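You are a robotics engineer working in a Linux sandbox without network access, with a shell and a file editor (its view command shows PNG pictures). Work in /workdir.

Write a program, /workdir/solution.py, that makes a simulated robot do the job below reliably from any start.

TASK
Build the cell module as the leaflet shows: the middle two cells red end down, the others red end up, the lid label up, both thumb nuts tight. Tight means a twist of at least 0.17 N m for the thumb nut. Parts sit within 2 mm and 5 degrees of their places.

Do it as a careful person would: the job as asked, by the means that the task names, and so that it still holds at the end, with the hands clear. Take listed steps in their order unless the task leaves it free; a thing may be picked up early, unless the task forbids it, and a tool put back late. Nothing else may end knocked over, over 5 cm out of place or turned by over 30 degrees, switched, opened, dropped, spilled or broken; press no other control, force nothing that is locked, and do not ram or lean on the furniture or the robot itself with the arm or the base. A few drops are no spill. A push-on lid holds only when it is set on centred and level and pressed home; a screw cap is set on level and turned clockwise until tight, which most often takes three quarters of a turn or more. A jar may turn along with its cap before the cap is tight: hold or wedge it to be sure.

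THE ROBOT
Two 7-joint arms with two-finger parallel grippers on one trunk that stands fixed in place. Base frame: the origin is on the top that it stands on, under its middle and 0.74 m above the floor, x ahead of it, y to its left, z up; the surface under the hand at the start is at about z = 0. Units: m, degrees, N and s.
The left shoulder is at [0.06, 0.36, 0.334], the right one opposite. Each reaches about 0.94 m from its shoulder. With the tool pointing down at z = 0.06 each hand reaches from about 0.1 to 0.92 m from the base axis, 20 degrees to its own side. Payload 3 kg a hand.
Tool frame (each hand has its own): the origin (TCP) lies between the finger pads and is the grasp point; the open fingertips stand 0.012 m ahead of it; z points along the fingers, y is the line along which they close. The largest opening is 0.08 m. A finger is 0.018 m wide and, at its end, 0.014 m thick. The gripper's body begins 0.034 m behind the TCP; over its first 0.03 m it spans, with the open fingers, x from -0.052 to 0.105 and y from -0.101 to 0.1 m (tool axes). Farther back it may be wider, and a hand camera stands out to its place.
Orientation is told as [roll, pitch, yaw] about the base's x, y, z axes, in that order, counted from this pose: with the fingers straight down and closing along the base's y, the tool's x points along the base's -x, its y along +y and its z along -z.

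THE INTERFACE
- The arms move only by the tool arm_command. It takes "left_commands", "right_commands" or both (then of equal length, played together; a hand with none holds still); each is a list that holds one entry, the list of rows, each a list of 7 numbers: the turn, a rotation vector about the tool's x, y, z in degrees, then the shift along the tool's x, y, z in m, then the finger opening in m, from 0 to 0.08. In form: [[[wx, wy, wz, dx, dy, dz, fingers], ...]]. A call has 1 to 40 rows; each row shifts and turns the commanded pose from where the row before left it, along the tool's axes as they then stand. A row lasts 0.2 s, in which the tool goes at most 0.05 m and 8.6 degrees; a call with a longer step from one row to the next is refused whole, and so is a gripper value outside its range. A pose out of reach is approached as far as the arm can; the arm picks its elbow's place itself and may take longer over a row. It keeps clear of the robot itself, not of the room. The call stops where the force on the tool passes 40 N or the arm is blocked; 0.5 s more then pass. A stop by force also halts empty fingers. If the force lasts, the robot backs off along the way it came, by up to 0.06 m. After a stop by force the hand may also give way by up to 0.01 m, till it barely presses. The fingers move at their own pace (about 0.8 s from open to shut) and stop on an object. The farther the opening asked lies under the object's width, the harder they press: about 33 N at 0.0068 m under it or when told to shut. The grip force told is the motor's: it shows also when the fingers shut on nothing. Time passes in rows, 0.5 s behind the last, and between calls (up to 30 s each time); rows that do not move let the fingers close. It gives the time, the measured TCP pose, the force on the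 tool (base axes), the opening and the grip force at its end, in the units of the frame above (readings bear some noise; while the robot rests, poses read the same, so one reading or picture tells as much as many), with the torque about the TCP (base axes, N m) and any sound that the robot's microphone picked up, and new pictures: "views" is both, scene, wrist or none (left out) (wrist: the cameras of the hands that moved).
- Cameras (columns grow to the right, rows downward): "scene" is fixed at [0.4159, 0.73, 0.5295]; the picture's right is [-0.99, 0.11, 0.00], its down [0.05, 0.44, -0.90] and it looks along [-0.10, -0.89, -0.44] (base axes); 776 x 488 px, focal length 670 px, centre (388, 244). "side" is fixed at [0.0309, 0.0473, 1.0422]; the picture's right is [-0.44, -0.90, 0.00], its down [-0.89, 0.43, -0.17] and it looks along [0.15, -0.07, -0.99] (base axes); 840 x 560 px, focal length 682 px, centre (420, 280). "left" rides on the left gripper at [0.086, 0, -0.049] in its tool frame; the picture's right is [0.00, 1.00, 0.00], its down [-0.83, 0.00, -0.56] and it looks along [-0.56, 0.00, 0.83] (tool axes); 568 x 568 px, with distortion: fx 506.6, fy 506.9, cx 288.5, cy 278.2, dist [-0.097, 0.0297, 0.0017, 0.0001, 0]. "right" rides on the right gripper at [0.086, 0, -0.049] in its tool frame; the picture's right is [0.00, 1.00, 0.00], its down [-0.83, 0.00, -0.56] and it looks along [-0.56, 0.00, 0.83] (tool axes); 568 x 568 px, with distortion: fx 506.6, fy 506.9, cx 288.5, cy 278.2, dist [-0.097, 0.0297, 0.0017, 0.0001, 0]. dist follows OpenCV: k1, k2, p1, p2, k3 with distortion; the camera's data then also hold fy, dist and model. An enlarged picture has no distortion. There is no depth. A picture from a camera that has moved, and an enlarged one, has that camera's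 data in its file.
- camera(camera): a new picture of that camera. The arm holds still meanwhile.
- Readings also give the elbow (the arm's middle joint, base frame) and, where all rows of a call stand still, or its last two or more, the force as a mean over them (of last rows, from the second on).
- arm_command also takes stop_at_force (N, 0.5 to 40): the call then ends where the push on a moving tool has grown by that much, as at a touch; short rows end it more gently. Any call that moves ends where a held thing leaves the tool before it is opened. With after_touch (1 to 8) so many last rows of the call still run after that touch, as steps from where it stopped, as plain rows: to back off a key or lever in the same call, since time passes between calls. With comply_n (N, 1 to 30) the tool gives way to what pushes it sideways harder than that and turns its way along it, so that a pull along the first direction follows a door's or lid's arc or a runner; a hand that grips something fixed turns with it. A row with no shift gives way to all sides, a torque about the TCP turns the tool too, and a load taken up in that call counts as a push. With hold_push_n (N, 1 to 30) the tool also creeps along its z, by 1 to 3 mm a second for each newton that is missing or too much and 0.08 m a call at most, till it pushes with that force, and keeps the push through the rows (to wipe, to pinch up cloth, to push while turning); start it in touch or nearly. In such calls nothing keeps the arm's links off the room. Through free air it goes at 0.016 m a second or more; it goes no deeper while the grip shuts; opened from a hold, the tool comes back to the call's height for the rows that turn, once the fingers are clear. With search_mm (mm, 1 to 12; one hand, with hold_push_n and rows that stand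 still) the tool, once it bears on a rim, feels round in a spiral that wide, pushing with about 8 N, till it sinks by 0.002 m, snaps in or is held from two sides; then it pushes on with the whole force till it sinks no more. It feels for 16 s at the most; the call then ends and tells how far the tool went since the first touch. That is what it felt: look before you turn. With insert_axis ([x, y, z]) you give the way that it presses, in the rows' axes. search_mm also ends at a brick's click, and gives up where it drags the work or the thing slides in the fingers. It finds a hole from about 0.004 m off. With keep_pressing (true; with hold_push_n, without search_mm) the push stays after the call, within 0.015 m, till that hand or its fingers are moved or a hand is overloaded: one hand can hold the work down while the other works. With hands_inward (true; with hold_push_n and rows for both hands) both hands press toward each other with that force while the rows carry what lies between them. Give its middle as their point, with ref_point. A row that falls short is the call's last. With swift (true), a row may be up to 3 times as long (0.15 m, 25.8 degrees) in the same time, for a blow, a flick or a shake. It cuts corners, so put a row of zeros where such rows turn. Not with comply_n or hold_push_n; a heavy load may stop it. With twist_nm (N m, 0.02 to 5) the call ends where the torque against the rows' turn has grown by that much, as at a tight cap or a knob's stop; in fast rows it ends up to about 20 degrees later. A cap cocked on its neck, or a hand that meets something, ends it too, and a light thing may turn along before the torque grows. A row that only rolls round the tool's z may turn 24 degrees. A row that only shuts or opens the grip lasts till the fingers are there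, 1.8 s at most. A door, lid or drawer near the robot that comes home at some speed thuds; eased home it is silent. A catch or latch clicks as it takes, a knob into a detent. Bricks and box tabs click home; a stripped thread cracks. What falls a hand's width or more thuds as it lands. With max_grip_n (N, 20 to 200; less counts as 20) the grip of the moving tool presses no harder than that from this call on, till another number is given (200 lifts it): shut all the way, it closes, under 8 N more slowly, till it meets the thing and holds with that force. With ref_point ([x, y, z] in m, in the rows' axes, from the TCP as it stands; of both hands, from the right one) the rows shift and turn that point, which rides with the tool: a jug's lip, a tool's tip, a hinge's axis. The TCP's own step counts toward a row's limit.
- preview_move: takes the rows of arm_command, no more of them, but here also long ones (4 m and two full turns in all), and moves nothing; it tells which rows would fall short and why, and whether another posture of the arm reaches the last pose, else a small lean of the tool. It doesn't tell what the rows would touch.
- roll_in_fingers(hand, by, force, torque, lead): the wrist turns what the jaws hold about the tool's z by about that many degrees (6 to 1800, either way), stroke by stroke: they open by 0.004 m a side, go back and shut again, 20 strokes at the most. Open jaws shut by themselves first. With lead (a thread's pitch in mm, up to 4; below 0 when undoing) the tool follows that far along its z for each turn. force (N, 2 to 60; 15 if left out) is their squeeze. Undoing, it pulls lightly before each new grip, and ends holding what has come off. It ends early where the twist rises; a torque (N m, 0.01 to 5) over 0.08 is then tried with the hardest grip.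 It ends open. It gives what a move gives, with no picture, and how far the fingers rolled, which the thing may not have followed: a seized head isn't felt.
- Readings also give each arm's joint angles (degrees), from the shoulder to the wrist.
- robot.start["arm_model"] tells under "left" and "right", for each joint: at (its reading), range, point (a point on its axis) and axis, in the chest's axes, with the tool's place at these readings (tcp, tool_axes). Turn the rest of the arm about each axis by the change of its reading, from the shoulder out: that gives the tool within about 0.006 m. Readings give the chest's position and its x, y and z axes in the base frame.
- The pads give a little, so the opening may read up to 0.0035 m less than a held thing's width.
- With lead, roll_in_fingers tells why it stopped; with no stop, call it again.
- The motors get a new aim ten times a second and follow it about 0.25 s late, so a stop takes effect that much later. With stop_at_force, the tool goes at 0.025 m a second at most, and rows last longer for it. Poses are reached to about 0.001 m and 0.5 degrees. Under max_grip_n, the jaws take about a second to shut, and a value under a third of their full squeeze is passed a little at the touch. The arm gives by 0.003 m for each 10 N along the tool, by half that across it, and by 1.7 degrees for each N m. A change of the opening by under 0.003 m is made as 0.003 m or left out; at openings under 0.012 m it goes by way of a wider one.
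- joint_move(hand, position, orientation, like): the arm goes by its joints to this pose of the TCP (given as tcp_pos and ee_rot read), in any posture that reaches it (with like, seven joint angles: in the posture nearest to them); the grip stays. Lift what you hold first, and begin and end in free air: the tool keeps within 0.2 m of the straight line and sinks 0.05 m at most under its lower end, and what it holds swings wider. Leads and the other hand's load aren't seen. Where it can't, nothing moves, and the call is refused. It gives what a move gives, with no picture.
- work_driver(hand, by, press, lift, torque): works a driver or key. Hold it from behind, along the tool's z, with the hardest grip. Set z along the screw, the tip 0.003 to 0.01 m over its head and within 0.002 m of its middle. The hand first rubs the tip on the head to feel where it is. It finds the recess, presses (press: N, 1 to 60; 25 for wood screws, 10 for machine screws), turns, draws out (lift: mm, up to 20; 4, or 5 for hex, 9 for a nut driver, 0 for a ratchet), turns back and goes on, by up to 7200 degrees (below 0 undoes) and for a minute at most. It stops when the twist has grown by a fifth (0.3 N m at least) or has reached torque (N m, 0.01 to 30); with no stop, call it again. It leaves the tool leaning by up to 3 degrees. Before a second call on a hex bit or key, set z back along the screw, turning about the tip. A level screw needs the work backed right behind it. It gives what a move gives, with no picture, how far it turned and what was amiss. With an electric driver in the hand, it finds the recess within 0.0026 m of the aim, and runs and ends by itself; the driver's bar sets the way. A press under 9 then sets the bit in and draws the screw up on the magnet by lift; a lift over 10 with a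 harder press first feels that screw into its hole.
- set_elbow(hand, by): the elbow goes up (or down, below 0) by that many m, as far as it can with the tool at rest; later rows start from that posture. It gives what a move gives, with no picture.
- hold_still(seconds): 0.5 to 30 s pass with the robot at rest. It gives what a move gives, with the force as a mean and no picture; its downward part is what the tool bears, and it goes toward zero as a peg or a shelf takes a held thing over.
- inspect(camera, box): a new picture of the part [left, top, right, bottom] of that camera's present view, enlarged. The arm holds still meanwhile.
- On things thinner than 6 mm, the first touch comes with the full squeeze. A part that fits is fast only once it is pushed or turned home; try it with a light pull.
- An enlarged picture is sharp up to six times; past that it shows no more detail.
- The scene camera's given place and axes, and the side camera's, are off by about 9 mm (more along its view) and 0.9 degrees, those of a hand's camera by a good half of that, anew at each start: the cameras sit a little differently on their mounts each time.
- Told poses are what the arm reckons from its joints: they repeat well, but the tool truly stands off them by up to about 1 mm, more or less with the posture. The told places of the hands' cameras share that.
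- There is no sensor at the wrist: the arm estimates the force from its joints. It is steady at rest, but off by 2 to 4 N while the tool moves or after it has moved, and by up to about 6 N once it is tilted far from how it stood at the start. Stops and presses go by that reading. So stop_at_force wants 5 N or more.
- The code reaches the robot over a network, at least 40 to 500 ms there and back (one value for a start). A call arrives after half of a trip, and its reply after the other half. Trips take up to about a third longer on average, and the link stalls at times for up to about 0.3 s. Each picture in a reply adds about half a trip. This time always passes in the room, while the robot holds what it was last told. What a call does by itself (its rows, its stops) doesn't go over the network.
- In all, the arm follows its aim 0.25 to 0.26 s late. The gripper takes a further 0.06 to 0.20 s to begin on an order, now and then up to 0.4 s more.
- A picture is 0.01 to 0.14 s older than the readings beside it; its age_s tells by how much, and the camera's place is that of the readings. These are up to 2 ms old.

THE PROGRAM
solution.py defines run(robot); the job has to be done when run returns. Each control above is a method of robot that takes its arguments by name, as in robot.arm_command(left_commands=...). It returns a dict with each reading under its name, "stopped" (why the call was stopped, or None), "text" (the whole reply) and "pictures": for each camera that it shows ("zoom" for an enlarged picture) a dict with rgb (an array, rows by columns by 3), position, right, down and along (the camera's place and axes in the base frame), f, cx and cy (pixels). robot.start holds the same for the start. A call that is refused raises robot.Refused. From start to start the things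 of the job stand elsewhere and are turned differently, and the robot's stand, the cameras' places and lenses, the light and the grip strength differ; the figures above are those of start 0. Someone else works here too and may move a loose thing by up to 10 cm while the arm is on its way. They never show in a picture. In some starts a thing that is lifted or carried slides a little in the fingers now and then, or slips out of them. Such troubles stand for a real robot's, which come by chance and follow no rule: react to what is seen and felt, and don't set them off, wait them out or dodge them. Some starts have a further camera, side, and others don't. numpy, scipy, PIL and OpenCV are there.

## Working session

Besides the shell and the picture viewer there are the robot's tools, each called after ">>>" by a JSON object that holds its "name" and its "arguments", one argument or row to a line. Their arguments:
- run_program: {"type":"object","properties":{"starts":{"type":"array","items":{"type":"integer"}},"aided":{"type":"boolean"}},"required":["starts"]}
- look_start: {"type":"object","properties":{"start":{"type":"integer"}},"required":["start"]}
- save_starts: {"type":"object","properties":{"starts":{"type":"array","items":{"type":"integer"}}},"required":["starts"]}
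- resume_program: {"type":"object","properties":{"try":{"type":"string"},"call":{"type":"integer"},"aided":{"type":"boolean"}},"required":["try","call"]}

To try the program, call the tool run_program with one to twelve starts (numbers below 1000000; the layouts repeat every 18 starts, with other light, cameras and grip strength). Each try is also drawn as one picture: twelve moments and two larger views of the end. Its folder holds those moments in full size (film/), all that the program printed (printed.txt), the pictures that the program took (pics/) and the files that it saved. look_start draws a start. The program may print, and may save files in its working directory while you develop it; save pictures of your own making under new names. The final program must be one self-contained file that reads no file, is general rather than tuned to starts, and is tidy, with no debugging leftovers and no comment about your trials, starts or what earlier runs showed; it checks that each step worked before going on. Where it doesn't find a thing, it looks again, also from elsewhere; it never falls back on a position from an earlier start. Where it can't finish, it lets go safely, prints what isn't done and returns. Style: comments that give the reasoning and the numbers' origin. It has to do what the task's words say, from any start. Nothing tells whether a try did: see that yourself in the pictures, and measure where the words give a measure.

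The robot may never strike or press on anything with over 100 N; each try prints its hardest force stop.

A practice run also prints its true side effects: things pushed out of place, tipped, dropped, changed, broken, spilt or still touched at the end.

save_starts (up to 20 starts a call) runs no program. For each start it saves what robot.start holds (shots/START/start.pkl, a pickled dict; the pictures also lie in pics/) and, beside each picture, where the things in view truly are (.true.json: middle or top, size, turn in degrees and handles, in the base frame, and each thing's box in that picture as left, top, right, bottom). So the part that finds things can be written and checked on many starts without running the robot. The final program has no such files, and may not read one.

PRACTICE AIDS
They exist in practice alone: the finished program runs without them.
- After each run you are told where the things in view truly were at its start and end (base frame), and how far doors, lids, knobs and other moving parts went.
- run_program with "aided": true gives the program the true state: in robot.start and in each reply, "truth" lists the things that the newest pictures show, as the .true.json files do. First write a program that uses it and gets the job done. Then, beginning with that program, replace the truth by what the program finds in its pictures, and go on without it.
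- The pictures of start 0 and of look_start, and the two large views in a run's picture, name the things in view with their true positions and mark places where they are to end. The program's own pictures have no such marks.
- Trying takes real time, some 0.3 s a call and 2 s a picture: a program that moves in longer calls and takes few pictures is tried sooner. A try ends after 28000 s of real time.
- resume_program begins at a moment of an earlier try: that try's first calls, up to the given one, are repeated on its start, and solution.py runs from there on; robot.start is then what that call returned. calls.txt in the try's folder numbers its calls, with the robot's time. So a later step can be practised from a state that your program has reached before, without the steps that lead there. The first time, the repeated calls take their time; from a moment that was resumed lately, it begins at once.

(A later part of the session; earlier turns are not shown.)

```bash
cd /workdir; cat src/p7*
```

```text
# ---------------------------------------------------------------- the job

class GiveUp(Exception):
    """The job can't be finished."""


# A load can only move in the pads' plane: it slides down, and it swings if it is held off its middle.
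HELD = np.array([0.0003, 0.0002, 0.003, 0.2 * DEG, 3 * DEG, 0.2 * DEG])
SEATED = np.array([0.002, 0.002, 0.004, 1 * DEG, 1 * DEG, 2 * DEG])
TIGHT = 0.17      # N m, from the task
TWIST_NOISE = 0.03      # N m: by so much the felt twist tends to pass the true one within a stroke
# Twists in N m, and how many strokes each may take. The first is reached where the nut meets the lid,
# which is up to three turns away if it took the thread late; the third proves it tight.
TWISTS = [(0.12, 24), (0.16, 8), (TIGHT + TWIST_NOISE, 10), (0.25, 4), (0.25, 4)]
TOUCH = 9      # N: a guarded move ends here, clear of the 2 to 4 N by which the force reading wanders


class Job:
    def __init__(self, robot):
        self.rig = Rig(robot)
        self.lenses = {hand: Lens(robot.start["pictures"][hand]) for hand in HANDS}
        self.scene = Scene(self.rig.arms, UnseenRoom(self.rig))
        self.choose = Chooser(self.rig, self.scene)
        self.seats, self.filled, self.done = leaflet_seats(), [], []
        self.hands = []                      # those whose camera is calibrated
        self.busy, self.load = "right", None
        self.way_in = dict.fromkeys(HANDS, [])      # each arm's last path
        self.origin = np.eye(4)              # where the load was taken from
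        self.good_place = np.eye(4)          # where the case stood when the room round it was last checked
        self.last_seen = {}                  # for each kind, where to begin a search for it

    # ---- moving

    def travel(self, hand, q):
        """Takes an arm to a posture. If the robot refuses, it tries other ways, then backs out first."""
        rig = self.rig
        at_tool = finger_spheres(rig.width(hand))
        if self.load and hand == self.busy:
            at_tool = np.vstack([at_tool, load_spheres(self.load)])
        for attempt in range(5):
            if rig.is_at(hand, q):
                return
            planner = self.choose.planner(hand, rig.joints(OTHER[hand]))
            if attempt == 2:
                back = [rig.joints(hand), *self.way_in[hand][-2::-1]]
                if all(planner.gap(np.linspace(a, b, 20), at_tool, [table(0.1)]).min() > -0.01
                       for a, b in zip(back, back[1:])):
                    with contextlib.suppress(NoWay):
                        rig.swing(hand, back)
            if path := planner.route(rig.joints(hand), q, at_tool, attempt in (0, 2)):
                with contextlib.suppress(NoWay):
                    rig.swing(hand, path)
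                    self.way_in[hand] = path
                    return
        raise NoWay("no free way was found")

    def go(self, stand):
        """Takes up a stand's first pose. One that turns out to be out of bounds isn't chosen again."""
        hand, other = stand.hand, OTHER[stand.hand]
        try:
            # An arm moves only while the other one is parked.
            if not (self.rig.is_at(other, stand.park) or any(self.rig.is_at(hand, park) for park in PARKS)):
                self.travel(hand, PARKS[0])
            self.travel(other, stand.park)
            self.travel(hand, stand.q)
        except Setback:
            self.choose.barred.append(stand)
            raise

    def move(self, hand, *goals, **options):
        fault = self.rig.glide(hand, *goals, **options)
        if fault:
            raise Setback(f"a move was stopped: {fault}")

    def rise(self, hand):
        """Lifts a hand, and what it holds, straight up out of the clutter."""
        load = self.load if self.load and hand == self.busy else NO_LOAD
        top = descent(self.rig.aim[hand], load)[0]
        if top[2, 3] - self.rig.aim[hand][2, 3] > 0.021:
            self.move(hand, top, speed=0.1)

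    # ---- looking

    def snap(self, hand):
        picture = self.rig.picture(hand)
        return View(picture, self.rig.tool(hand), self.rig.width(hand), self.lenses[hand])

    def look(self, hand):
        view, held = self.snap(hand), None
        if self.load and hand == self.busy:
            self.check_hold()
            held = self.see_load(view)
        self.scene.update(view, held)
        return view, held

    def check_hold(self):
        if abs(self.rig.width(self.busy) - self.load.kind.width) > 0.004:
            raise Setback(f"the {self.load.kind.name} is not in the fingers")

    def see_load(self, view):
        """Measures how the load sits in the fingers. One picture can't tell a shift along the line of
        sight, so a change is put down to what its weight can do: a slide down and a swing."""
        load, others = self.load, self.scene.all("case")
        down = unit(np.cross(view.tool[:3, 1], np.cross(-UP, view.tool[:3, 1])))
        pads = pose(view.tool[:3, 3], np.stack([np.cross(view.tool[:3, 1], down), view.tool[:3, 1], down], 1))

        def fit(slide, swing, spread):
            guess = pads @ pose(UP * slide, turn(1, swing)) @ inv(pads) @ view.tool @ load.frame
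            held, support = refine([view], Thing(load.kind.held, guess), others, spread, (8, 5, 3, 2), pads)
            return held.frame, support * view.match(load.at(held.frame), others).score ** 2

        # The edges are only good to some 0.5 mm, so a change has to fit clearly better to be believed.
        frame, worth = fit(0, 0, HELD * (0.1, 1, 0.01, 1, 0.003, 1))
        changes = [([0], HELD * (0.3, 1, 1, 1, 0.003, 1)), (np.arange(-24, 25, 6) * DEG, HELD)]
        if load.kind is CELL and abs(load.frame[0, 2]) > np.sin(35 * DEG):
            changes = [([0], HELD * (1, 1, 1, 1, 0.003, 1))]      # seen end on, a cell shows no swing
        for swings, spread in changes:
            if worth < 0.6:
                tries = itertools.product(np.arange(0, 13, 3) * MM, swings)
                other, better = max((fit(*change, spread) for change in tries), key=lambda found: found[1])
                # On a thing as small as a nut, that much edge error feigns a swing of up to 5 degrees.
                feigned = load.kind is NUT and len(swings) > 1 and apart(other, frame)[1] < 5 * DEG
                if better > 1.15 * worth + 0.03 and not feigned:
                    frame, worth = other, better
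                    load.frame = inv(view.tool) @ frame
        load.trust = worth
        return load.at(view.tool @ load.frame)

    def observe(self, point, distance, yaws=SPINS[::2], leans=(0, 20 * DEG)):
        """Looks at a point, if some hand can. A slab in the fingers leaves only the picture's top free."""
        hands = [self.busy] if self.load else self.hands
        upward = 20 * DEG if self.load and self.load.kind in SLABS else 0
        stand = self.choose.viewpoint(hands, point, distance * (1.3 if upward else 1), yaws, leans, upward)
        if stand:
            self.go(stand)
            return self.look(stand.hand)[0]
        return None

    def find(self, name, fits=lambda thing: True):
        """The known things of a kind. If there are none, it looks round, from where one was last."""
        def known():
            return [thing for thing in self.scene.all(name) if fits(thing)]

        def spots():
            centre, points = self.last_seen.get(name, self.last_seen["case"]), self.scene.room.points
            points = points[np.linalg.norm(points - self.last_seen["case"], axis=1) < 0.6]
            yield centre
            for _ in range(2):
                visited = []
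                for point in points[np.argsort(np.linalg.norm(points - centre, axis=1))]:
                    if all(np.linalg.norm(point - other) > 0.22 for other in visited):
                        visited.append(point)
                        yield point

        for spot in spots():
            if known():
                break
            # Each look comes from another side, since things hide one another.
            self.observe(spot, 0.36, DICE.choice(SPINS) + SPINS[:12:2])
        if not known():
            raise GiveUp(f"no {name} was found")
        self.last_seen[name] = known()[0].place * (1, 1, 0)
        return known()

    def case(self):
        return self.find("case")[0]

    def see_case(self, view, held):
        """The case as this very view has it, even if only an end of it shows beside the load."""
        known = self.scene.all("case")
        if not known:
            raise Setback("the case is not where it was")
        case = known[0]
        others = self.scene.beside(case, held)
        if view.match(case, others).seen > 0.05:
            found, support = refine([view], case, others, RESTING, (10, 6, 4, 3, 2))
            if support < 0.3 or view.match(found, others).score < 0.5:
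                self.scene.things.remove(case)
                raise Setback("the case is not where it was")
            case.frame = found.frame
        return case

    # ---- getting to know the table

    def survey(self):
        """Each hand looks all round from high up; then the cameras are calibrated and the map is drawn."""
        rig, scene, views = self.rig, self.scene, []
        for hand in HANDS:
            self.move(hand, pose((-0.05, 0, max(0, 0.4 - rig.aim[hand][2, 3]))) @ rig.aim[hand])
        for hand, aside in (("right", 0.03), ("left", -0.16)):
            spot = tool_pose(rig.arms[hand].foot + (0.31, aside, 0.42), 0)
            stand = self.choose.stand(hand, [spot[None]], 0.08, [])
            if not stand:
                raise GiveUp("there is no room to look round")
            own, arm = [], rig.arms[hand]
            # Five pictures, each of some 70 degrees of the table, cover the circle.
            for last in (arm.low[6] + arm.high[6]) / 2 + np.arange(140, -141, -70) * DEG:
                self.go(replace(stand, q=np.r_[stand.q[:6], last]))
                own.append(self.snap(hand))
            self.lenses[hand].balance(own)
            views += own
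        scene.room, scene.things = Room(views), []
        for view in views:
            scene.update(view, colours=(GREY, ORANGE))
        self.hands, self.last_seen["case"] = list(HANDS), np.array([0.25, 0, 0])
        self.case()
        self.hands = []
        for hand in HANDS[::-1]:
            views += self.calibrate(hand, [view for view in views if view.lens is self.lenses[hand]])
        if not self.hands:
            raise Setback("no camera could be calibrated")
        for view in views:
            view.aim()
        scene.room, scene.things = Room(views[:10]), []
        for view in views:
            if any(view.lens is self.lenses[hand] for hand in self.hands):
                scene.update(view)
        return True

    def calibrate(self, hand, round_views):
        """Fits a camera's mount to views of one large part from several sides, and gives those views.

        The fit is best where the part stood, so that is put on the tool's axis, where the work will be.
        The far views from the look round give the lever that fixes the camera's heading.
        """
        scene, lens = self.scene, self.lenses[hand]
        for target in scene.all("case")[:1] + scene.all("plate")[:1] + scene.all("lid")[:1]:
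            middle, stands = apply(target.frame, target.kind.corners).mean(0), []
            for side, distance in zip(SPINS[::6], (0.22, 0.28, 0.22, 0.28)):
                on_axis = np.arccos(MOUNT[2, 2]) - np.arcsin(MOUNT[0, 3] / distance)
                yaws = side + SPINS[:3] - SPINS[1]
                stands.append(self.choose.viewpoint([hand], middle, distance, yaws, (0,), on_axis)
                              or self.choose.viewpoint([hand], middle, distance, yaws)
                              or self.choose.viewpoint([hand], middle, 0.34, side + SPINS[:5] - SPINS[2]))
            stands, near = sorted(filter(None, stands), key=lambda stand: stand.q[6]), []
            for stand in stands if len(stands) > 2 else []:
                with contextlib.suppress(NoWay):
                    self.go(stand)
                    near.append(self.snap(hand))
            views, sightings = [], []
            for view in near + [view for view in round_views if view.shows(view.project(middle), 60)]:
                # An uncalibrated camera misjudges the height too.
                seen = scene.home_in(view, target, [scene.robot], 0.03).thing
                seen, support = refine([view], seen, [scene.robot], SEATED * 4, (12, 8, 5, 3, 2))
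                if support > 0.35:
                    views.append(view)
                    sightings.append(seen)
            if len(set(near) & set(views)) > 2 and refine(views, target, [scene.robot], RESTING * (3, 3, 1, 1, 1, 1),
                                                          (2, 3, 2, 2), sightings=sightings)[1] > 0.5:
                self.hands.append(hand)
                return near
            lens.fix = np.zeros(6)
            for view in round_views:
                view.aim()
        return []

    # ---- picking and placing

    def reach_for(self, thing, stand, opening):
        """Brings the fingers down at a thing, as a last look from above has it."""
        rig, hand = self.rig, stand.hand
        planned, self.busy = thing.frame, hand
        self.last_seen[thing.kind.name] = thing.place * (1, 1, 0)
        rig.grip(hand, opening)
        self.go(stand)
        self.look(hand)
        if thing not in self.scene.things or np.linalg.norm(thing.place - planned[:3, 3]) > 0.012:
            raise Setback(f"the {thing.kind.name} is not where it was")
        tools = descent(thing.frame @ inv(planned) @ stand.work, thing.at(inv(stand.work) @ planned))
        self.check_room(stand, tools, finger_spheres(opening), self.scene.beside(thing)[1:])
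        self.move(hand, tools[0])
        if rig.glide(hand, tools[-1], stop_at_force=TOUCH) and rig.tool(hand)[2, 3] > tools[-1][2, 3] + 0.003:
            self.choose.barred.append(stand)
            raise Setback(f"the fingers met something on the way to the {thing.kind.name}")

    def take(self, thing, stand):
        """Closes the fingers on a thing where it lies."""
        load = thing.seen_from(stand.work)
        self.reach_for(thing, stand, open_for(thing.kind))
        self.load, self.origin = load, thing.frame
        self.scene.things.remove(thing)
        self.rig.grip(stand.hand, 0)
        self.check_hold()

    def pick(self, thing, stand):
        self.take(thing, stand)
        self.rise(stand.hand)
        self.check_hold()

    def drag(self, thing, stand, way):
        """Slides a thing over the table. It stops short, with no harm, if it runs into something."""
        self.take(thing, stand)
        try:
            self.rig.glide(stand.hand, *way[1:] @ inv(self.load.frame), stop_at_force=2 * TOUCH)
        finally:
            self.leave()

    def push(self, thing, stand, shift):
        rig, hand = self.rig, stand.hand
        self.reach_for(thing, stand, 0)
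< truncated lines 303-333 >
...hing.place - case.place) < 0.8)
        # Standing cells go before lying ones, which can serve either way up.
        parts = sorted(parts, key=lambda thing: -round(abs(thing.frame[2, 2])))
        for part in parts:
            if stand := choose.direct(hands, part, seat, case):
                return self.pick(part, stand)
        for part in parts:
            def serves(moved):
                return choose.direct(hands, moved, seat, case, part)

            slides = not is_upright_cell(part)
            if plan := slides and choose.dragging(hands, part, serves):
                return self.drag(part, *plan)
            if stand := choose.picking(hands, part, seat, lambda hand, load: self.resting(hand, load, seat, part)):
                return self.pick(part, stand)
            if plan := slides and (choose.pushing(hands, part, serves)
                                   or choose.pushing(hands, part, lambda moved: choose.can_hold(hands, moved, part))):
                return self.push(part, *plan)
        # It may be the case that stands in the way.
        if not self.shift_case(lambda moved: self.suits(moved, parts[:1])):
            self.unbar(f"no hand can take a part for {seat.name}")

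    def resting(self, hand, load, seat, gone=None):
        """A stand to put a load on the table so that it can be taken again in a hold that seats it."""
        choose, kind, case = self.choose, load.kind, self.case()
        if kind is CELL and seat.frame[2, 2] < 0:
            return None      # a cell can't stand on its button
        solids, near = self.scene.beside(gone)[1:], gone.frame if gone else self.origin
        spots = choose.free_spots(Thing(kind, pose((*near[:2, 3], -kind.corners[0, 2]))), solids)
        for frame in itertools.islice(spots, 24):
            stand = choose.placing(hand, load, frame, solids)
            if stand and choose.direct(self.hands, Thing(kind, frame, 0), seat, case, gone):
                return stand
        return None

    def put_back(self):
        """Returns the load to where it was taken from, or else to any free spot."""
        load, things = self.load, self.scene.things
        around = [thing for thing in things if thing.kind is not BLOCK]
        stand = self.choose.placing(self.busy, load, self.origin, around)
        height = RESTS[load.kind.name][0][1] if abs(self.origin[2, 2]) > 0.9 else self.origin[2, 3]
        spots = self.choose.free_spots(load.at(raised(self.origin, height - self.origin[2, 3])), things)
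        for frame in itertools.islice(spots, 24):
            stand = stand or self.choose.placing(self.busy, load, frame, things)
        if not stand:
            raise GiveUp(f"there is no place to put the {load.kind.name} down")
        self.set_down(stand)

    def set_down(self, stand):
        hand, kind, frame = stand.hand, self.load.kind, stand.work @ self.load.frame
        self.go(stand)
        self.look(hand)
        tools = descent(frame @ inv(self.load.frame), self.load)
        self.check_room(stand, tools, np.vstack([finger_spheres(open_for(kind, True)), load_spheres(self.load)]),
                        [thing for thing in self.scene.things if thing.kind is not BLOCK])
        self.move(hand, tools[0])
        if not self.lower(hand, tools[-1], 0.006):
            self.choose.barred.append(stand)
            raise Setback(f"the {kind.name} met something above the table")
        self.leave()

    def lower(self, hand, tool, within):
        """Feels its way down to 1 mm past a pose, for a light touch. Tells whether the load got near enough."""
        height = (tool @ self.load.frame)[2, 3] + within
        self.rig.glide(hand, raised(tool, -0.001), stop_at_force=TOUCH)
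        self.check_hold()
        if 0 < (self.rig.tool(hand) @ self.load.frame)[2, 3] - height < 0.006:
            self.see_load(self.snap(hand))      # a load that has slid in the fingers touches early
        return (self.rig.tool(hand) @ self.load.frame)[2, 3] < height

    def deliver(self, seat):
        """Brings the load to its seat, or else to the table for a better hold. Tells whether it is seated."""
        rig, hand, case = self.rig, self.busy, self.case()
        stand = self.choose.seating(hand, self.load, seat, case, self.scene.things)
        if not stand:
            stand = self.resting(hand, self.load, seat)
            self.set_down(stand) if stand else self.put_back()
            return False
        goal = inv(case.frame) @ stand.work @ self.load.frame
        self.go(stand)
        # After a miss it tries again 1.2 mm to each side; the bevels catch a part from about 1.5 mm off.
        for aside in np.array([(0, 0, 0), (0, 0, 0), (1, 0, 0), (-1, 0, 0), (0, 1, 0), (0, -1, 0)]) * 0.0012:
            self.rise(hand)
            tool = self.see_case(*self.look(hand)).frame @ goal @ inv(self.load.frame) @ pose(aside)
            if not alike(tool, stand.work, 0.012, (4 if seat.kind is NUT else 8) * DEG):
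                raise Setback(f"the case or the {seat.kind.name} has shifted")
            self.move(hand, descent(tool, self.load)[0])
            if self.lower(hand, tool, 0.0017 if seat.kind is NUT else 0.003):
                break
        else:
            self.choose.barred.append(stand)
            raise Setback(f"{seat.name} does not go in")
        if seat.kind is NUT:
            seat.turned = rig.roll(hand, stand.sweep, PITCH * stand.sweep / (2 * np.pi))[0]
        self.scene.build_up([*self.filled, seat])
        self.let_go()
        return True

    def sits(self, seat):
        """Whether a look from the side shows a part at its seat, rather than above it or nowhere.

        At its true height a part scores 0.3 to 0.8, 3 mm off it half of that, and if it is missing 0.1.
        """
        for distance in (0.17, 0.2, 0.25):
            self.scene.build_up([*self.filled, seat])
            middle = apply(self.case().frame @ seat.now, seat.kind.corners[-1:] * UP)[0]
            if view := self.observe(middle, distance, DICE.permutation(SPINS)[:12], np.array([-15, 0, 20]) * DEG):
                case, worths = self.see_case(view, None), []
                self.scene.build_up([other for other in self.filled if other is not seat])
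                for lift in np.array([0, 3, 6, 10, 15, 22]) * MM:
                    part = Thing(seat.kind, raised(case.frame @ seat.now, lift))
                    found, support = refine([view], part, self.scene.beside(None), SEATED / 4, (3, 2))
                    worths.append(support * view.match(found, self.scene.beside(None)).score)
                self.note = worths
                if worths[0] > max(0.18, 0.8 * max(worths)):
                    self.scene.build_up([*self.filled, seat])
                    return True
        self.scene.build_up(self.filled)
        return False

    # ---- screwing

    def straddle(self, stand, seat):
        """Brings the open fingers down round a started nut. Gives how far the case stood off the plan."""
        hand = self.busy = stand.hand
        self.rig.grip(hand, stand.opening)
        self.go(stand)
        start = over_nut(self.see_case(*self.look(hand)), seat, heading(stand.work) + np.pi)
        if not alike(start, stand.work, 0.012, 8 * DEG):
            raise Setback("the case has shifted")
        self.move(hand, descent(start)[0])
        self.move(hand, start, stop_at_force=TOUCH)
        return start

    def wind(self, stand, seat, start, angle, **options):
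        """One stroke, and the way back with open fingers. Tells whether a twist ended it."""
        rig, hand = self.rig, stand.hand
        rig.grip(hand, 0)
        if abs(rig.width(hand) - NUT.width) > 0.002:
            raise Setback(f"{seat.name} is not between the fingers")
        turned, fault = rig.roll(hand, angle, PITCH * angle / (2 * np.pi), **options)
        seat.turned += turned
        rig.grip(hand, stand.opening)
        self.move(hand, start @ pose(axes=turn(2, turned)))
        if rig.roll(hand, -turned)[1]:
            raise Setback("the hand could not turn back")
        return "twist" in (fault or "")

    def run_down(self, seat):
        """Spins a started nut down in long strokes, till shortly before it meets the lid."""
        self.make_room()
        case = self.case()
        stands = (stand for sweep in SWEEPS for stand in self.choose.winding(self.hands, case, seat, SPINS, sweep))
        if not (stand := next(stands, None)):
            raise GiveUp(f"no hand has room to turn {seat.name}")
        start = self.straddle(stand, seat)
        while (angle := min(stand.sweep, DOWN - 30 * DEG - seat.turned)) > 10 * DEG:
            self.wind(stand, seat, start, angle)
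        self.rise(stand.hand)
        if not self.sits(seat):
            raise Setback("the nut is not down")
        return True

    @contextlib.contextmanager
    def holding_case(self, stand, shift):
        """Has the idle hand hold the case for a while, and then go back to where it was."""
        rig, hand = self.rig, stand.hand
        park, tools = rig.joints(hand), descent(shift @ stand.work)
        try:
            rig.grip(hand, stand.opening)
            self.travel(hand, stand.q)
            self.move(hand, tools[0])
            self.move(hand, tools[-1], stop_at_force=TOUCH)
            rig.grip(hand, 0)
            if rig.width(hand) < stand.opening - 0.02:
                raise Setback("the second hand missed the case")
            yield
        except Setback:
            self.choose.barred.append(stand)
            raise
        finally:
            rig.grip(hand, stand.opening)
            self.rise(hand)
            self.travel(hand, park)

    def tighten(self, seat):
        """Twists a nut in short strokes. The case would spin along at about 0.18 N m, so it is held."""
        choose, case = self.choose, self.case()
        if not (stands := choose.twisting(self.hands, case, seat)):
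            loose = [other for other in self.seats if other not in self.done]
            if not any(self.shift_case(lambda moved: all(choose.twisting(self.hands, moved, nut) for nut in nuts))
                       for nuts in (loose, [seat])):
                self.unbar(f"there is no room for both hands at {seat.name}")
            return False
        (turner, holder), planned, borne = stands, case.frame, 0
        start = self.straddle(turner, seat)
        with self.holding_case(holder, case.frame @ inv(planned)):
            # The twist asked for goes up step by step, till it is ample or the pads slip round.
            for twist, strokes in TWISTS:
                if not any(self.wind(turner, seat, start, turner.sweep, step=8 * DEG, twist_nm=twist)
                           for _ in range(strokes)):
                    break
                borne = twist
        self.rise(turner.hand)
        self.borne = borne
        if borne < TIGHT + TWIST_NOISE:
            raise Setback(f"{seat.name} does not come tight")
        return True

    # ---- the whole

    def insist(self, step, what):
        """Repeats a step till it tells that it is done, and picks itself up after each setback."""
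        troubled = False
        for _ in range(12):
            try:
                if troubled:
                    self.recover()
                troubled = False
                if step():
                    return
            except Setback as setback:
                print(f"{what}: {setback}; trying again")
                troubled = True
        raise GiveUp(f"{what} failed again and again")

    def recover(self):
        """Gets the working hand aloft, with its load if it still has that."""
        rig, hand = self.rig, self.busy
        rig.rest()
        if self.load and abs(rig.width(hand) - self.load.kind.width) > 0.004:
            self.last_seen[self.load.kind.name], self.load = rig.tool(hand)[:3, 3] * (1, 1, 0), None
        if not self.load and rig.opening[hand] == 0:
            rig.grip(hand, rig.width(hand) + 0.007)
        self.rise(hand)

    def unbar(self, reason):
        """With no way left, those that failed once get another chance."""
        if not self.choose.barred:
            raise GiveUp(reason)
        self.choose.barred.clear()

    def shift_case(self, serves):
        """Drags the case to a place that serves. Tells whether it did."""
        case = self.case()

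        def serves_there(moved):
            with self.scene.without(case, moved):
                return serves(moved)

        if plan := self.choose.dragging(self.hands, case, serves_there):
            self.drag(case, *plan)
        return bool(plan)

    def suits(self, case, parts=()):
        """Whether the hands can do the rest of the work on the case, and can take some parts beside it."""
        return (all(self.choose.can_hold(self.hands, part) for part in parts)
                and self.choose.workable(self.hands, case, self.seats[len(self.done):]))

    def make_room(self):
        """Moves the case if it stands too close to something. Where it can't, a leaning hand may manage."""
        case = self.case()
        if not alike(case.frame, self.good_place, 0.01, 5 * DEG):
            if not self.suits(case):
                slabs = [thing for thing in self.scene.things
                         if thing.kind in SLABS and self.choose.can_hold(self.hands, thing)]
                if self.shift_case(lambda moved: self.suits(moved, slabs)) or self.shift_case(self.suits):
                    return
            self.good_place = case.frame

    def fill(self, seat):
        if not self.load:
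            self.make_room()
            self.fetch(seat)
        if not self.load or not self.deliver(seat):
            return False
        if not self.sits(seat):
            raise Setback("the part is not in its seat")
        self.filled.append(seat)
        return True

    def build(self):
        self.insist(self.survey, "looking round")
        for seat in self.seats:
            self.insist(lambda: self.fill(seat), seat.name)
            if seat.kind is NUT:
                self.insist(lambda: self.run_down(seat), seat.name)
            else:
                self.done.append(seat)
        for seat in self.seats[len(self.done):]:
            self.insist(lambda: self.tighten(seat), seat.name)
            self.done.append(seat)

    def withdraw(self):
        """Puts down whatever is still held and folds both arms away."""
        if self.load:
            self.put_back()
        for hand in (self.busy, OTHER[self.busy]):
            self.travel(hand, PARKS[0])
        return True


def run(robot):
    job = Job(robot)
    for stage in (job.build, lambda: job.insist(job.withdraw, "clearing the hands")):
        try:
            stage()
        except GiveUp as reason:
            print(f"Giving up: {reason}.")
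    left = [seat.name for seat in job.seats if seat not in job.done]
    print(f"Not done: {', '.join(left)}." if left else "The module is built and both nuts are tight.")
```

```bash
cd /workdir; sed -n 295,340p src/p7*; cat src/p6*
```

```text
        try:
            self.rig.glide(stand.hand, *way[1:] @ inv(self.load.frame), stop_at_force=2 * TOUCH)
        finally:
            self.leave()

    def push(self, thing, stand, shift):
        rig, hand = self.rig, stand.hand
        self.reach_for(thing, stand, 0)
        start, back = rig.aim[hand], pose(-0.008 * unit(shift[:3, 3]))
        rig.glide(hand, shift @ start, stop_at_force=2 * TOUCH)
        self.move(hand, back @ rig.aim[hand])
        thing.frame, thing.error = rig.aim[hand] @ inv(start) @ thing.frame, 0.008
        self.rise(hand)
        self.look(hand)

    def check_room(self, stand, tools, at_tool, things):
        if self.choose.planner(stand.hand, stand.park).hand_gap(tools, at_tool, things).min() < -0.002:
            raise Setback("a closer look shows too little room for the hand")

    def let_go(self):
        hand, kind, self.load = self.busy, self.load.kind, None
        self.rig.grip(hand, open_for(kind, True))
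        self.rise(hand)

    def leave(self):
        """Lets go of a load that rests on something, and looks how it stands."""
        kind, frame = self.load.kind, self.rig.tool(self.busy) @ self.load.frame
        axes, height, _ = max(RESTS[kind.name], key=lambda rest: rest[0][2] @ frame[2, :3])
        frame = pose((*frame[:2, 3], height), turn(2, heading(frame @ pose(axes=axes.T))) @ axes)
        self.scene.things.append(self.scene.settled(Thing(kind, frame, 0.004)))
        self.last_seen[kind.name] = frame[:3, 3] * (1, 1, 0)
        self.let_go()
        self.look(self.busy)

    def fetch(self, seat):
        """Takes a part for a seat. If no hold on it can seat it, it is first moved to where one can."""
        case, choose, hands = self.case(), self.choose, self.hands
        parts = self.find(seat.kind.name, lambda thing: thing.frame[2, 2] * seat.frame[2, 2] > -0.5
                          and np.linalg.norm(thing.place - case.place) < 0.8)
        # Standing cells go before lying ones, which can serve either way up.
        parts = sorted(parts, key=lambda thing: -round(abs(thing.frame[2, 2])))
        for part in parts:
            if stand := choose.direct(hands, part, seat, case):
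                return self.pick(part, stand)
        for part in parts:
            def serves(moved):


# ---------------------------------------------------------------- choosing grasps and postures

@dataclass(eq=False)
class Seat:
    """Where a part belongs in the case's frame, and heights above that: where it meets its pocket
    or the posts, and where it may be let go."""
    name: str
    kind: Kind
    frame: np.ndarray
    entry: float
    drops: tuple
    turned: float = 0.0      # of a nut: how far it has been screwed on

    @property
    def now(self):
        """Where the part should be by now."""
        return raised(self.frame, THREAD * max(0, 1 - self.turned / DOWN) * (self.kind is NUT))


PITCH, THREAD = 0.001, 0.006      # a nut takes the thread 6 mm above the lid and sinks 1 mm a turn
DOWN = 2 * np.pi * THREAD / PITCH


def leaflet_seats():
    """The seats in the leaflet's order.

    A cell is let go 18 mm deep in its pocket, since the fingers must stay above its neighbours.
    """
    cells = [Seat(f"cell {k + 1}", CELL, pose(np.array([x, y, 38.5]) * MM, FLIP if x == 0 else np.eye(3)),
                  0.04, (0.022, 0.03)) for k, (x, y) in enumerate(POCKETS)]
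    slabs = [Seat(f"the {kind.name}", kind, pose(UP * z), 0.1025 - z, (0.0,))
             for kind, z in ((PLATE, 0.0735), (LID, 0.0815))]
    nuts = [Seat(f"nut {k + 1}", NUT, pose((x * MM, 0, 0.0935)), 0.009, (THREAD,)) for k, x in enumerate(POST_X)]
    return cells + slabs + nuts


@dataclass
class Stand:
    """A way to work at one spot: tool poses from aloft down to the work, and both arms' postures."""
    hand: str
    tools: np.ndarray
    q: np.ndarray
    park: np.ndarray
    opening: float
    cost: float
    sweep: float = 0.0       # how far the tool can then turn clockwise

    @property
    def work(self):
        return self.tools[-1]


OTHER = dict(zip(HANDS, HANDS[::-1]))
# An idle arm folds up over its foot. If the other one has to reach round it, it turns away or stands up.
PARKS = np.array([[a, -30, 0, -100, 0, 70, 45] for a in (0, 25, -25)]
                 + [[a, -20, 0, -35, 0, 90, 45] for a in (0, 45, -45, 90, -90)]) * DEG
# A lean of the tool costs accuracy, so it is used only where the upright tool doesn't fit.
LEANS = np.array([0, 10, -10, 20, -20, 30, 40, 50]) * DEG
SPINS = np.arange(0, 360, 15) * DEG
SWEEPS = np.array([270, 180, 120, 75, 48]) * DEG      # strokes for a nut, the longest that fits first


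def open_for(kind, placing=False):
    """The opening that leaves a thing some room: less is needed to let go than to come down round it."""
    return kind.width + (0.007 if placing else 0.016)


def spins(kind):
    return SPINS if kind.is_round else np.array([0, np.pi])


def low_over(spot, floor, yaw, lean):
    """A tool pose whose fingertips' lower corner stays 1.5 mm above a floor."""
    return tool_pose((*spot[:2], floor + 0.0015 + 0.012 * np.cos(lean) + 0.009 * abs(np.sin(lean))), yaw, lean)


def grasps(thing, seat):
    """Groups of tool poses that take a thing, best first. The poses of a group all give the same hold.

    With no seat, it is only to be slid about. The case is taken by a post, or else by the slab on them.
    """
    kind, place = thing.kind, thing.place
    floor = apply(thing.frame, kind.corners)[:, 2].min() + 0.0735 * (kind.name == "case")

    def along(by, yaws, lean):
        return [low_over(place - by * turn(2, yaw)[:, 0], floor, yaw, lean) for yaw in yaws]

    if is_upright_cell(thing):
        # Taken 7 mm under its top end, it can go deep into a pocket between other cells.
        for lean in np.r_[LEANS, 60 * DEG, 70 * DEG]:
            yield [tool_pose(place + UP * 0.028, yaw, lean) for yaw in SPINS]
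    elif kind is CELL:
        lengthwise = np.arctan2(*thing.frame[1::-1, 2])
        if seat:
            # A lying cell is taken near the end that is to be on top, with the camera on that side.
            for lean in np.array([-20, -10, 0]) * DEG:
                yield along(0.024, [lengthwise + np.pi * (seat.frame[2, 2] > 0)], lean)
        else:
            for lean, by, end in itertools.product(LEANS, (0, 0.024), (0, np.pi)):
                yield along(by, [lengthwise + end], lean)
    elif kind is NUT:
        for lean in LEANS:
            yield along(0, SPINS, lean)
    elif kind.width == CASE.width:
        for lean, x, askew in itertools.product(LEANS, POST_X, SPINS[::2]):
            yield [thing.frame @ tool_pose((x * MM, 0, 0.075), askew, lean)]
    else:
        choices = itertools.product(np.array([0, 15, -15, 30, -30, 42, -42, 48, -48]) * MM, LEANS)
        for by, lean in sorted(choices, key=lambda c: abs(c[0] - 0.002) / 0.015 + abs(c[1]) / (10 * DEG)):
            yield along(by, heading(thing.frame) + spins(kind), lean)


def over_nut(case, seat, yaw):
    """The fingertips stay 5.5 mm above the lid, and have 7.5 mm of the nut's wheel when that is down."""
    return tool_pose((case.frame @ seat.frame)[:3, 3] + UP * 0.0175, yaw)


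NO_LOAD = Thing(NUT, pose((0, 0, -0.02)))      # stands in for a load where there is none: it adds no size


def descent(tool, load=NO_LOAD):
    """Tool poses straight down to this one, from where hand and load clear all clutter by 1 cm."""
    shape = np.vstack([HAND_SPHERES, finger_spheres(0.08)])
    low = (apply(tool, shape[:, :3])[:, 2] - shape[:, 3]).min()
    rise = CLUTTER + 0.01 - min(low, apply(tool @ load.frame, load.kind.corners)[:, 2].min())
    return np.array([raised(tool, by) for by in np.linspace(max(rise, 0.02), 0, int(max(rise, 0) / 0.03) + 2)])


def turning(sweep):
    """What follows a tool pose in a stroke of the wrist."""
    return lambda tool: tool @ pose(axes=turn(2, np.linspace(0, sweep, int(sweep / (15 * DEG)) + 1)[1:]))


def load_spheres(load):
    """Spheres that wrap a thing, in the frame that it is given in."""
    low, high = load.kind.corners[0], load.kind.corners[-1]
    counts = np.ceil((high - low) / 0.025).astype(int)
    cells = [np.linspace(a, b, 2 * n + 1)[1::2] for a, b, n in zip(low, high, counts)]
    centres = apply(load.frame, np.array(list(itertools.product(*cells))))
    return np.c_[centres, np.full(len(centres), 0.013)]


class Chooser:
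    """Decides which hand does a step, and how. A load is a thing given in the tool's frame."""

    def __init__(self, rig, scene):
        self.rig, self.scene, self.barred = rig, scene, []

    def planner(self, hand, other_q):
        arms = self.rig.arms
        return Planner(arms[hand], arms[OTHER[hand]], other_q, self.scene.room.solids)

    def parks(self, hand, spot):
        """Postures for the other arm while a hand works at a spot; the one that it is in comes first."""
        other = OTHER[hand]
        crowded = np.linalg.norm((spot - self.rig.arms[other].foot)[:2]) < 0.35
        parked = [k for k, park in enumerate(PARKS) if self.rig.is_at(other, park)]
        for k in dict.fromkeys([*parked, *range(len(PARKS) if crowded else 1)]):
            if not k or self.planner(other, PARKS[0]).gap(PARKS[k, None], finger_spheres(0.08), [])[0] > 0.01:
                yield PARKS[k]

    def stand(self, hand, chains, opening, solids, then=None, hasty=False, parks=None):
        """The best of some descents that the arm can make, or None. With hasty, any that will do.

        then gives the tool poses that must be able to follow a descent's last one.
        """
        fingers, solids = finger_spheres(opening), [table(), *solids]
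        barred = [stand.work for stand in self.barred if stand.hand == hand]
        chains = [chain for chain in chains if not any(alike(chain[-1], work, 0.01, 20 * DEG) for work in barred)]
        for park in (parks or self.parks(hand, chains[0][-1, :3, 3])) if chains else []:
            planner, found = self.planner(hand, park), []
            for chain in chains:
                tools = np.concatenate([chain, then(chain[-1])]) if then else chain
                if planner.hand_gap(tools, fingers, solids).min() < 0:
                    continue
                posture = planner.posture(tools, fingers, solids, self.rig.joints(hand))
                if posture:
                    room = planner.hand_gap(tools, fingers, solids[1:]).min()
                    cost = posture[0] + 2 * max(0, 1 - room / 0.012) + 0.5 * (park != PARKS[0]).any()
                    found.append(Stand(hand, chain, posture[1], park, opening, cost))
                    if hasty:
                        break
            if found:
                return min(found, key=lambda stand: stand.cost)
        return None

    def placing(self, hand, load, frame, solids, sweep=0.0, hasty=False):
        """How a hand can bring its load down to a pose, turned in any way that comes to the same."""
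        tools = [pose(frame[:3, 3], turn(2, angle) @ frame[:3, :3]) @ inv(load.frame) for angle in spins(load.kind)]
        stand = self.stand(hand, [descent(tool, load) for tool in tools], open_for(load.kind, True), solids,
                           turning(sweep), hasty)
        return stand and replace(stand, sweep=sweep)

    def seating(self, hand, load, seat, case, solids, sweeps=SWEEPS, hasty=False):
        """How a hand can bring its load to a seat. A nut needs an upright tool with room to turn."""
        if load.kind is NUT and load.frame[2, 2] > -np.cos(5 * DEG):
            return None
        sweeps = (0,) if load.kind is not NUT else sweeps[-1:] if hasty else sweeps
        for drop, sweep in itertools.product(seat.drops, sweeps):
            stand = self.placing(hand, load, raised(case.frame @ seat.frame, drop), solids, sweep, hasty=hasty)
            if stand:
                return stand
        return None

    def winding(self, hands, case, seat, yaws, sweep):
        """The stands, best first, from which a hand can turn a started nut by a sweep."""
        chains, solids = [descent(over_nut(case, seat, yaw)) for yaw in yaws], self.scene.beside(case)[1:]
        stands = (self.stand(hand, chains, open_for(NUT, True), solids, turning(sweep)) for hand in hands)
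        return sorted((replace(stand, sweep=sweep) for stand in stands if stand), key=lambda stand: stand.cost)

    def twisting(self, hands, case, seat):
        """Stands for a hand that twists a nut and for the other one, which holds the case's far end.

        The first closes across the case, with its narrow side to the second. That one leans well away,
        with its camera up or down, and takes the slabs by their sides or else the other nut.
        """
        far = case.frame @ pose(-seat.frame[:3, 3] * (1, 1, 0))
        away, solids = heading(far) + np.pi * (seat.frame[0, 3] > 0), [*self.scene.beside(case)[1:], replace(case, error=0)]
        for askew in np.array([0, 25, -25]) * DEG:
            for turner in self.winding(hands, case, seat, [away + askew + SWEEPS[-1] / 2], SWEEPS[-1]):
                arm, postures = self.rig.arms[turner.hand], [turner.q[None]]
                for tool in (turner.work, *turning(turner.sweep)(turner.work)):
                    postures.append(arm.follow(postures[-1], tool))
                for kind, floor, asides in ((LID, 0.0735, [0]), (NUT, 0.0935, np.arange(-60, 61, 20) * DEG)):
                    chains = [descent(low_over(far[:3, 3], floor, away + aside + np.pi * (lean < 0), lean))
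                              for aside in asides for lean in np.array([55, 65, 75, -35, -45, -55]) * DEG]
                    if holder := self.stand(OTHER[turner.hand], chains, open_for(kind), solids,
                                            parks=[np.vstack(postures[1:])]):
                        return turner, holder
        return None

    def holds(self, hands, thing, seat):
        """Yields, hold by hold and best first, the stands from which the hands can take a thing so."""
        solids = self.scene.beside(thing)[1:] + [replace(thing, error=0)] * (thing.kind.name == "case")
        for tools in grasps(thing, seat):
            chains = [descent(tool, thing.seen_from(tool)) for tool in tools]
            yield filter(None, (self.stand(hand, chains, open_for(thing.kind), solids) for hand in hands))

    def can_hold(self, hands, thing, gone=None):
        with self.scene.without(gone):
            return any(itertools.chain.from_iterable(self.holds(hands, thing, None)))

    def picking(self, hands, thing, seat, onward, groups=None):
        """How to lift a thing so that onward(hand, load) finds a way on."""
        for stands in itertools.islice(self.holds(hands, thing, seat), groups):
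            found = []
            for stand in stands:
                load = thing.seen_from(stand.work)
                # A slab that is held by an end swings down between the pads.
                after = np.abs(load.place[0]) < 0.036 and onward(stand.hand, load)
                if after:
                    found.append(replace(stand, cost=stand.cost + after.cost))
            if found:
                return min(found, key=lambda stand: stand.cost)
        return None

    def direct(self, hands, thing, seat, case, gone=None):
        """A pick from which a thing can go straight on to its seat. It may be a thought-of move of gone."""
        with self.scene.without(gone):
            solids = self.scene.beside(thing)[1:]
            return self.picking(hands, thing, seat,
                                lambda hand, load: self.seating(hand, load, seat, case, solids, hasty=True),
                                groups=None if thing.kind is CELL else 1 if thing.kind is NUT else 14)

    def dragging(self, hands, thing, serves):
        """How to slide a thing over the table to a pose that serves: a stand, and the thing's way."""
        solids = self.scene.beside(thing)[1:]
        stands = list(itertools.islice(itertools.chain.from_iterable(self.holds(hands, thing, None)), 8))
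        spots = (frame for frame in itertools.islice(self.free_spots(thing, solids), 200)
                 if self.slides(thing, frame, solids))
        for frame in itertools.islice(spots, 24 if stands else 0):
            way = between(thing.frame, frame)
            for first in stands:
                load = thing.seen_from(first.work)
                onward = np.concatenate([way @ inv(load.frame), descent(frame @ inv(load.frame), load)[::-1]])
                stand = self.stand(first.hand, [first.tools], open_for(thing.kind), solids, lambda _: onward)
                if stand:
                    break
            if stand and serves(Thing(thing.kind, frame, 0)):
                return stand, way
        return None

    def pushing(self, hands, thing, serves):
        """How to push a thing to a pose that serves: a stand behind it, and the tool's shift from there.

        Pushed square on and through its middle by the flat of the shut fingers, it keeps its heading.
        """
        solids = self.scene.beside(thing)[1:]
        for distance, side in itertools.product(np.arange(0.04, 0.2, 0.03), SPINS[::6]):
            ahead = unit(turn(2, side) @ thing.frame[:3, 1] * (1, 1, 0))
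            frame = pose(distance * ahead) @ thing.frame
            if not self.slides(thing, frame, solids):
                continue
            # The fingers, 9 to 14 mm thick that way, come down 20 mm behind it and push a little too far.
            back = ((apply(thing.frame, thing.kind.corners) - thing.place) @ ahead).min() - 0.02
            shift, yaws = pose((distance + 0.02) * ahead), np.arctan2(*ahead[1::-1]) + SPINS[::6]
            stands = (self.stand(hand, [descent(low_over(thing.place + back * ahead, 0, yaw, lean)) for yaw in yaws], 0,
                                 solids, lambda tool: np.r_[between(tool, shift @ tool), descent(shift @ tool)[::-1]])
                      for lean in LEANS for hand in hands)
            if (stand := next(filter(None, stands), None)) and serves(Thing(thing.kind, frame, 0)):
                return stand, shift
        return None

    def room_round(self, thing, frames, solids):
        """The room that a thing would have at each of some poses."""
        shape = load_spheres(thing.at(np.eye(4)))
        return least_gap([*solids, self.scene.robot, *self.scene.room.solids], apply(frames, shape[:, :3]), shape[:, 3])

    def slides(self, thing, frame, solids):
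        """Whether a thing's straight way over the table to a pose is free."""
        room = self.room_round(thing, between(thing.frame, frame), solids)
        return room.min() >= min(0.004, room[0]) and room[-1] > 0.01 and frame[0, 3] > 0.03

    def free_spots(self, thing, solids):
        """Poses on the bare table, near that of a thing, with room round them; the roomiest first."""
        points = self.scene.room.points[::3] + UP * thing.place[2]
        points = points[(np.linalg.norm(points - thing.place, axis=1) < 0.4) & (points[:, 0] > 0.1)]
        yaws = np.repeat([0] if spins_freely(thing) else np.arange(-60, 91, 30) * DEG, len(points))
        frames = pose(np.resize(points, (len(yaws), 3)), turn(2, yaws) @ thing.frame[:3, :3])
        # The arms have the most freedom well clear of their own columns and of the trunk.
        columns = [arm.foot for arm in self.rig.arms.values()] + [np.zeros(3)]
        cramped = np.maximum(0, 0.26 - cdist(frames[:, :3, 3], columns).min(1))
        room, chosen = self.room_round(thing, frames, solids), []
        cost = (0.15 * np.linalg.norm(frames[:, :3, 3] - thing.place, axis=1) + 0.01 * np.abs(yaws)
                - np.minimum(room, 0.04) + 0.3 * cramped)
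        for k in np.argsort(cost):
            if room[k] > 0.01 and not any(alike(frames[k], frame, 0.035, 40 * DEG) for frame in chosen):
                chosen.append(frames[k])
                yield frames[k]

    def workable(self, hands, case, seats):
        """Whether some hand can serve each seat in its best hold, and turn a nut by half a turn at a time."""
        solids = [thing for thing in self.scene.things if thing.kind.name not in ("case", "cell")]
        for seat in seats:
            part = Thing(seat.kind, seat.frame)
            load = part.seen_from(next(grasps(part, seat))[0])
            if not any(self.seating(hand, load, seat, case, [case, *solids], [np.pi], True) for hand in hands):
                return False
        return True

    def viewpoint(self, hands, point, distance, yaws, leans=(0, 20 * DEG), upward=0.0):
        """A stand whose camera has a point at some distance, upward (an angle) of the picture's middle."""
        seen = apply(MOUNT, distance * np.array([[0, -np.sin(upward), np.cos(upward)]]))[0]
        for lean in leans:
            tools = [tool_pose(point, yaw, lean) @ pose(-seen) for yaw in yaws]
            found = [self.stand(hand, [tool[None] for tool in tools], 0.08, []) for hand in hands]
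            if any(found):
                return min(filter(None, found), key=lambda stand: stand.cost)
        return None
```

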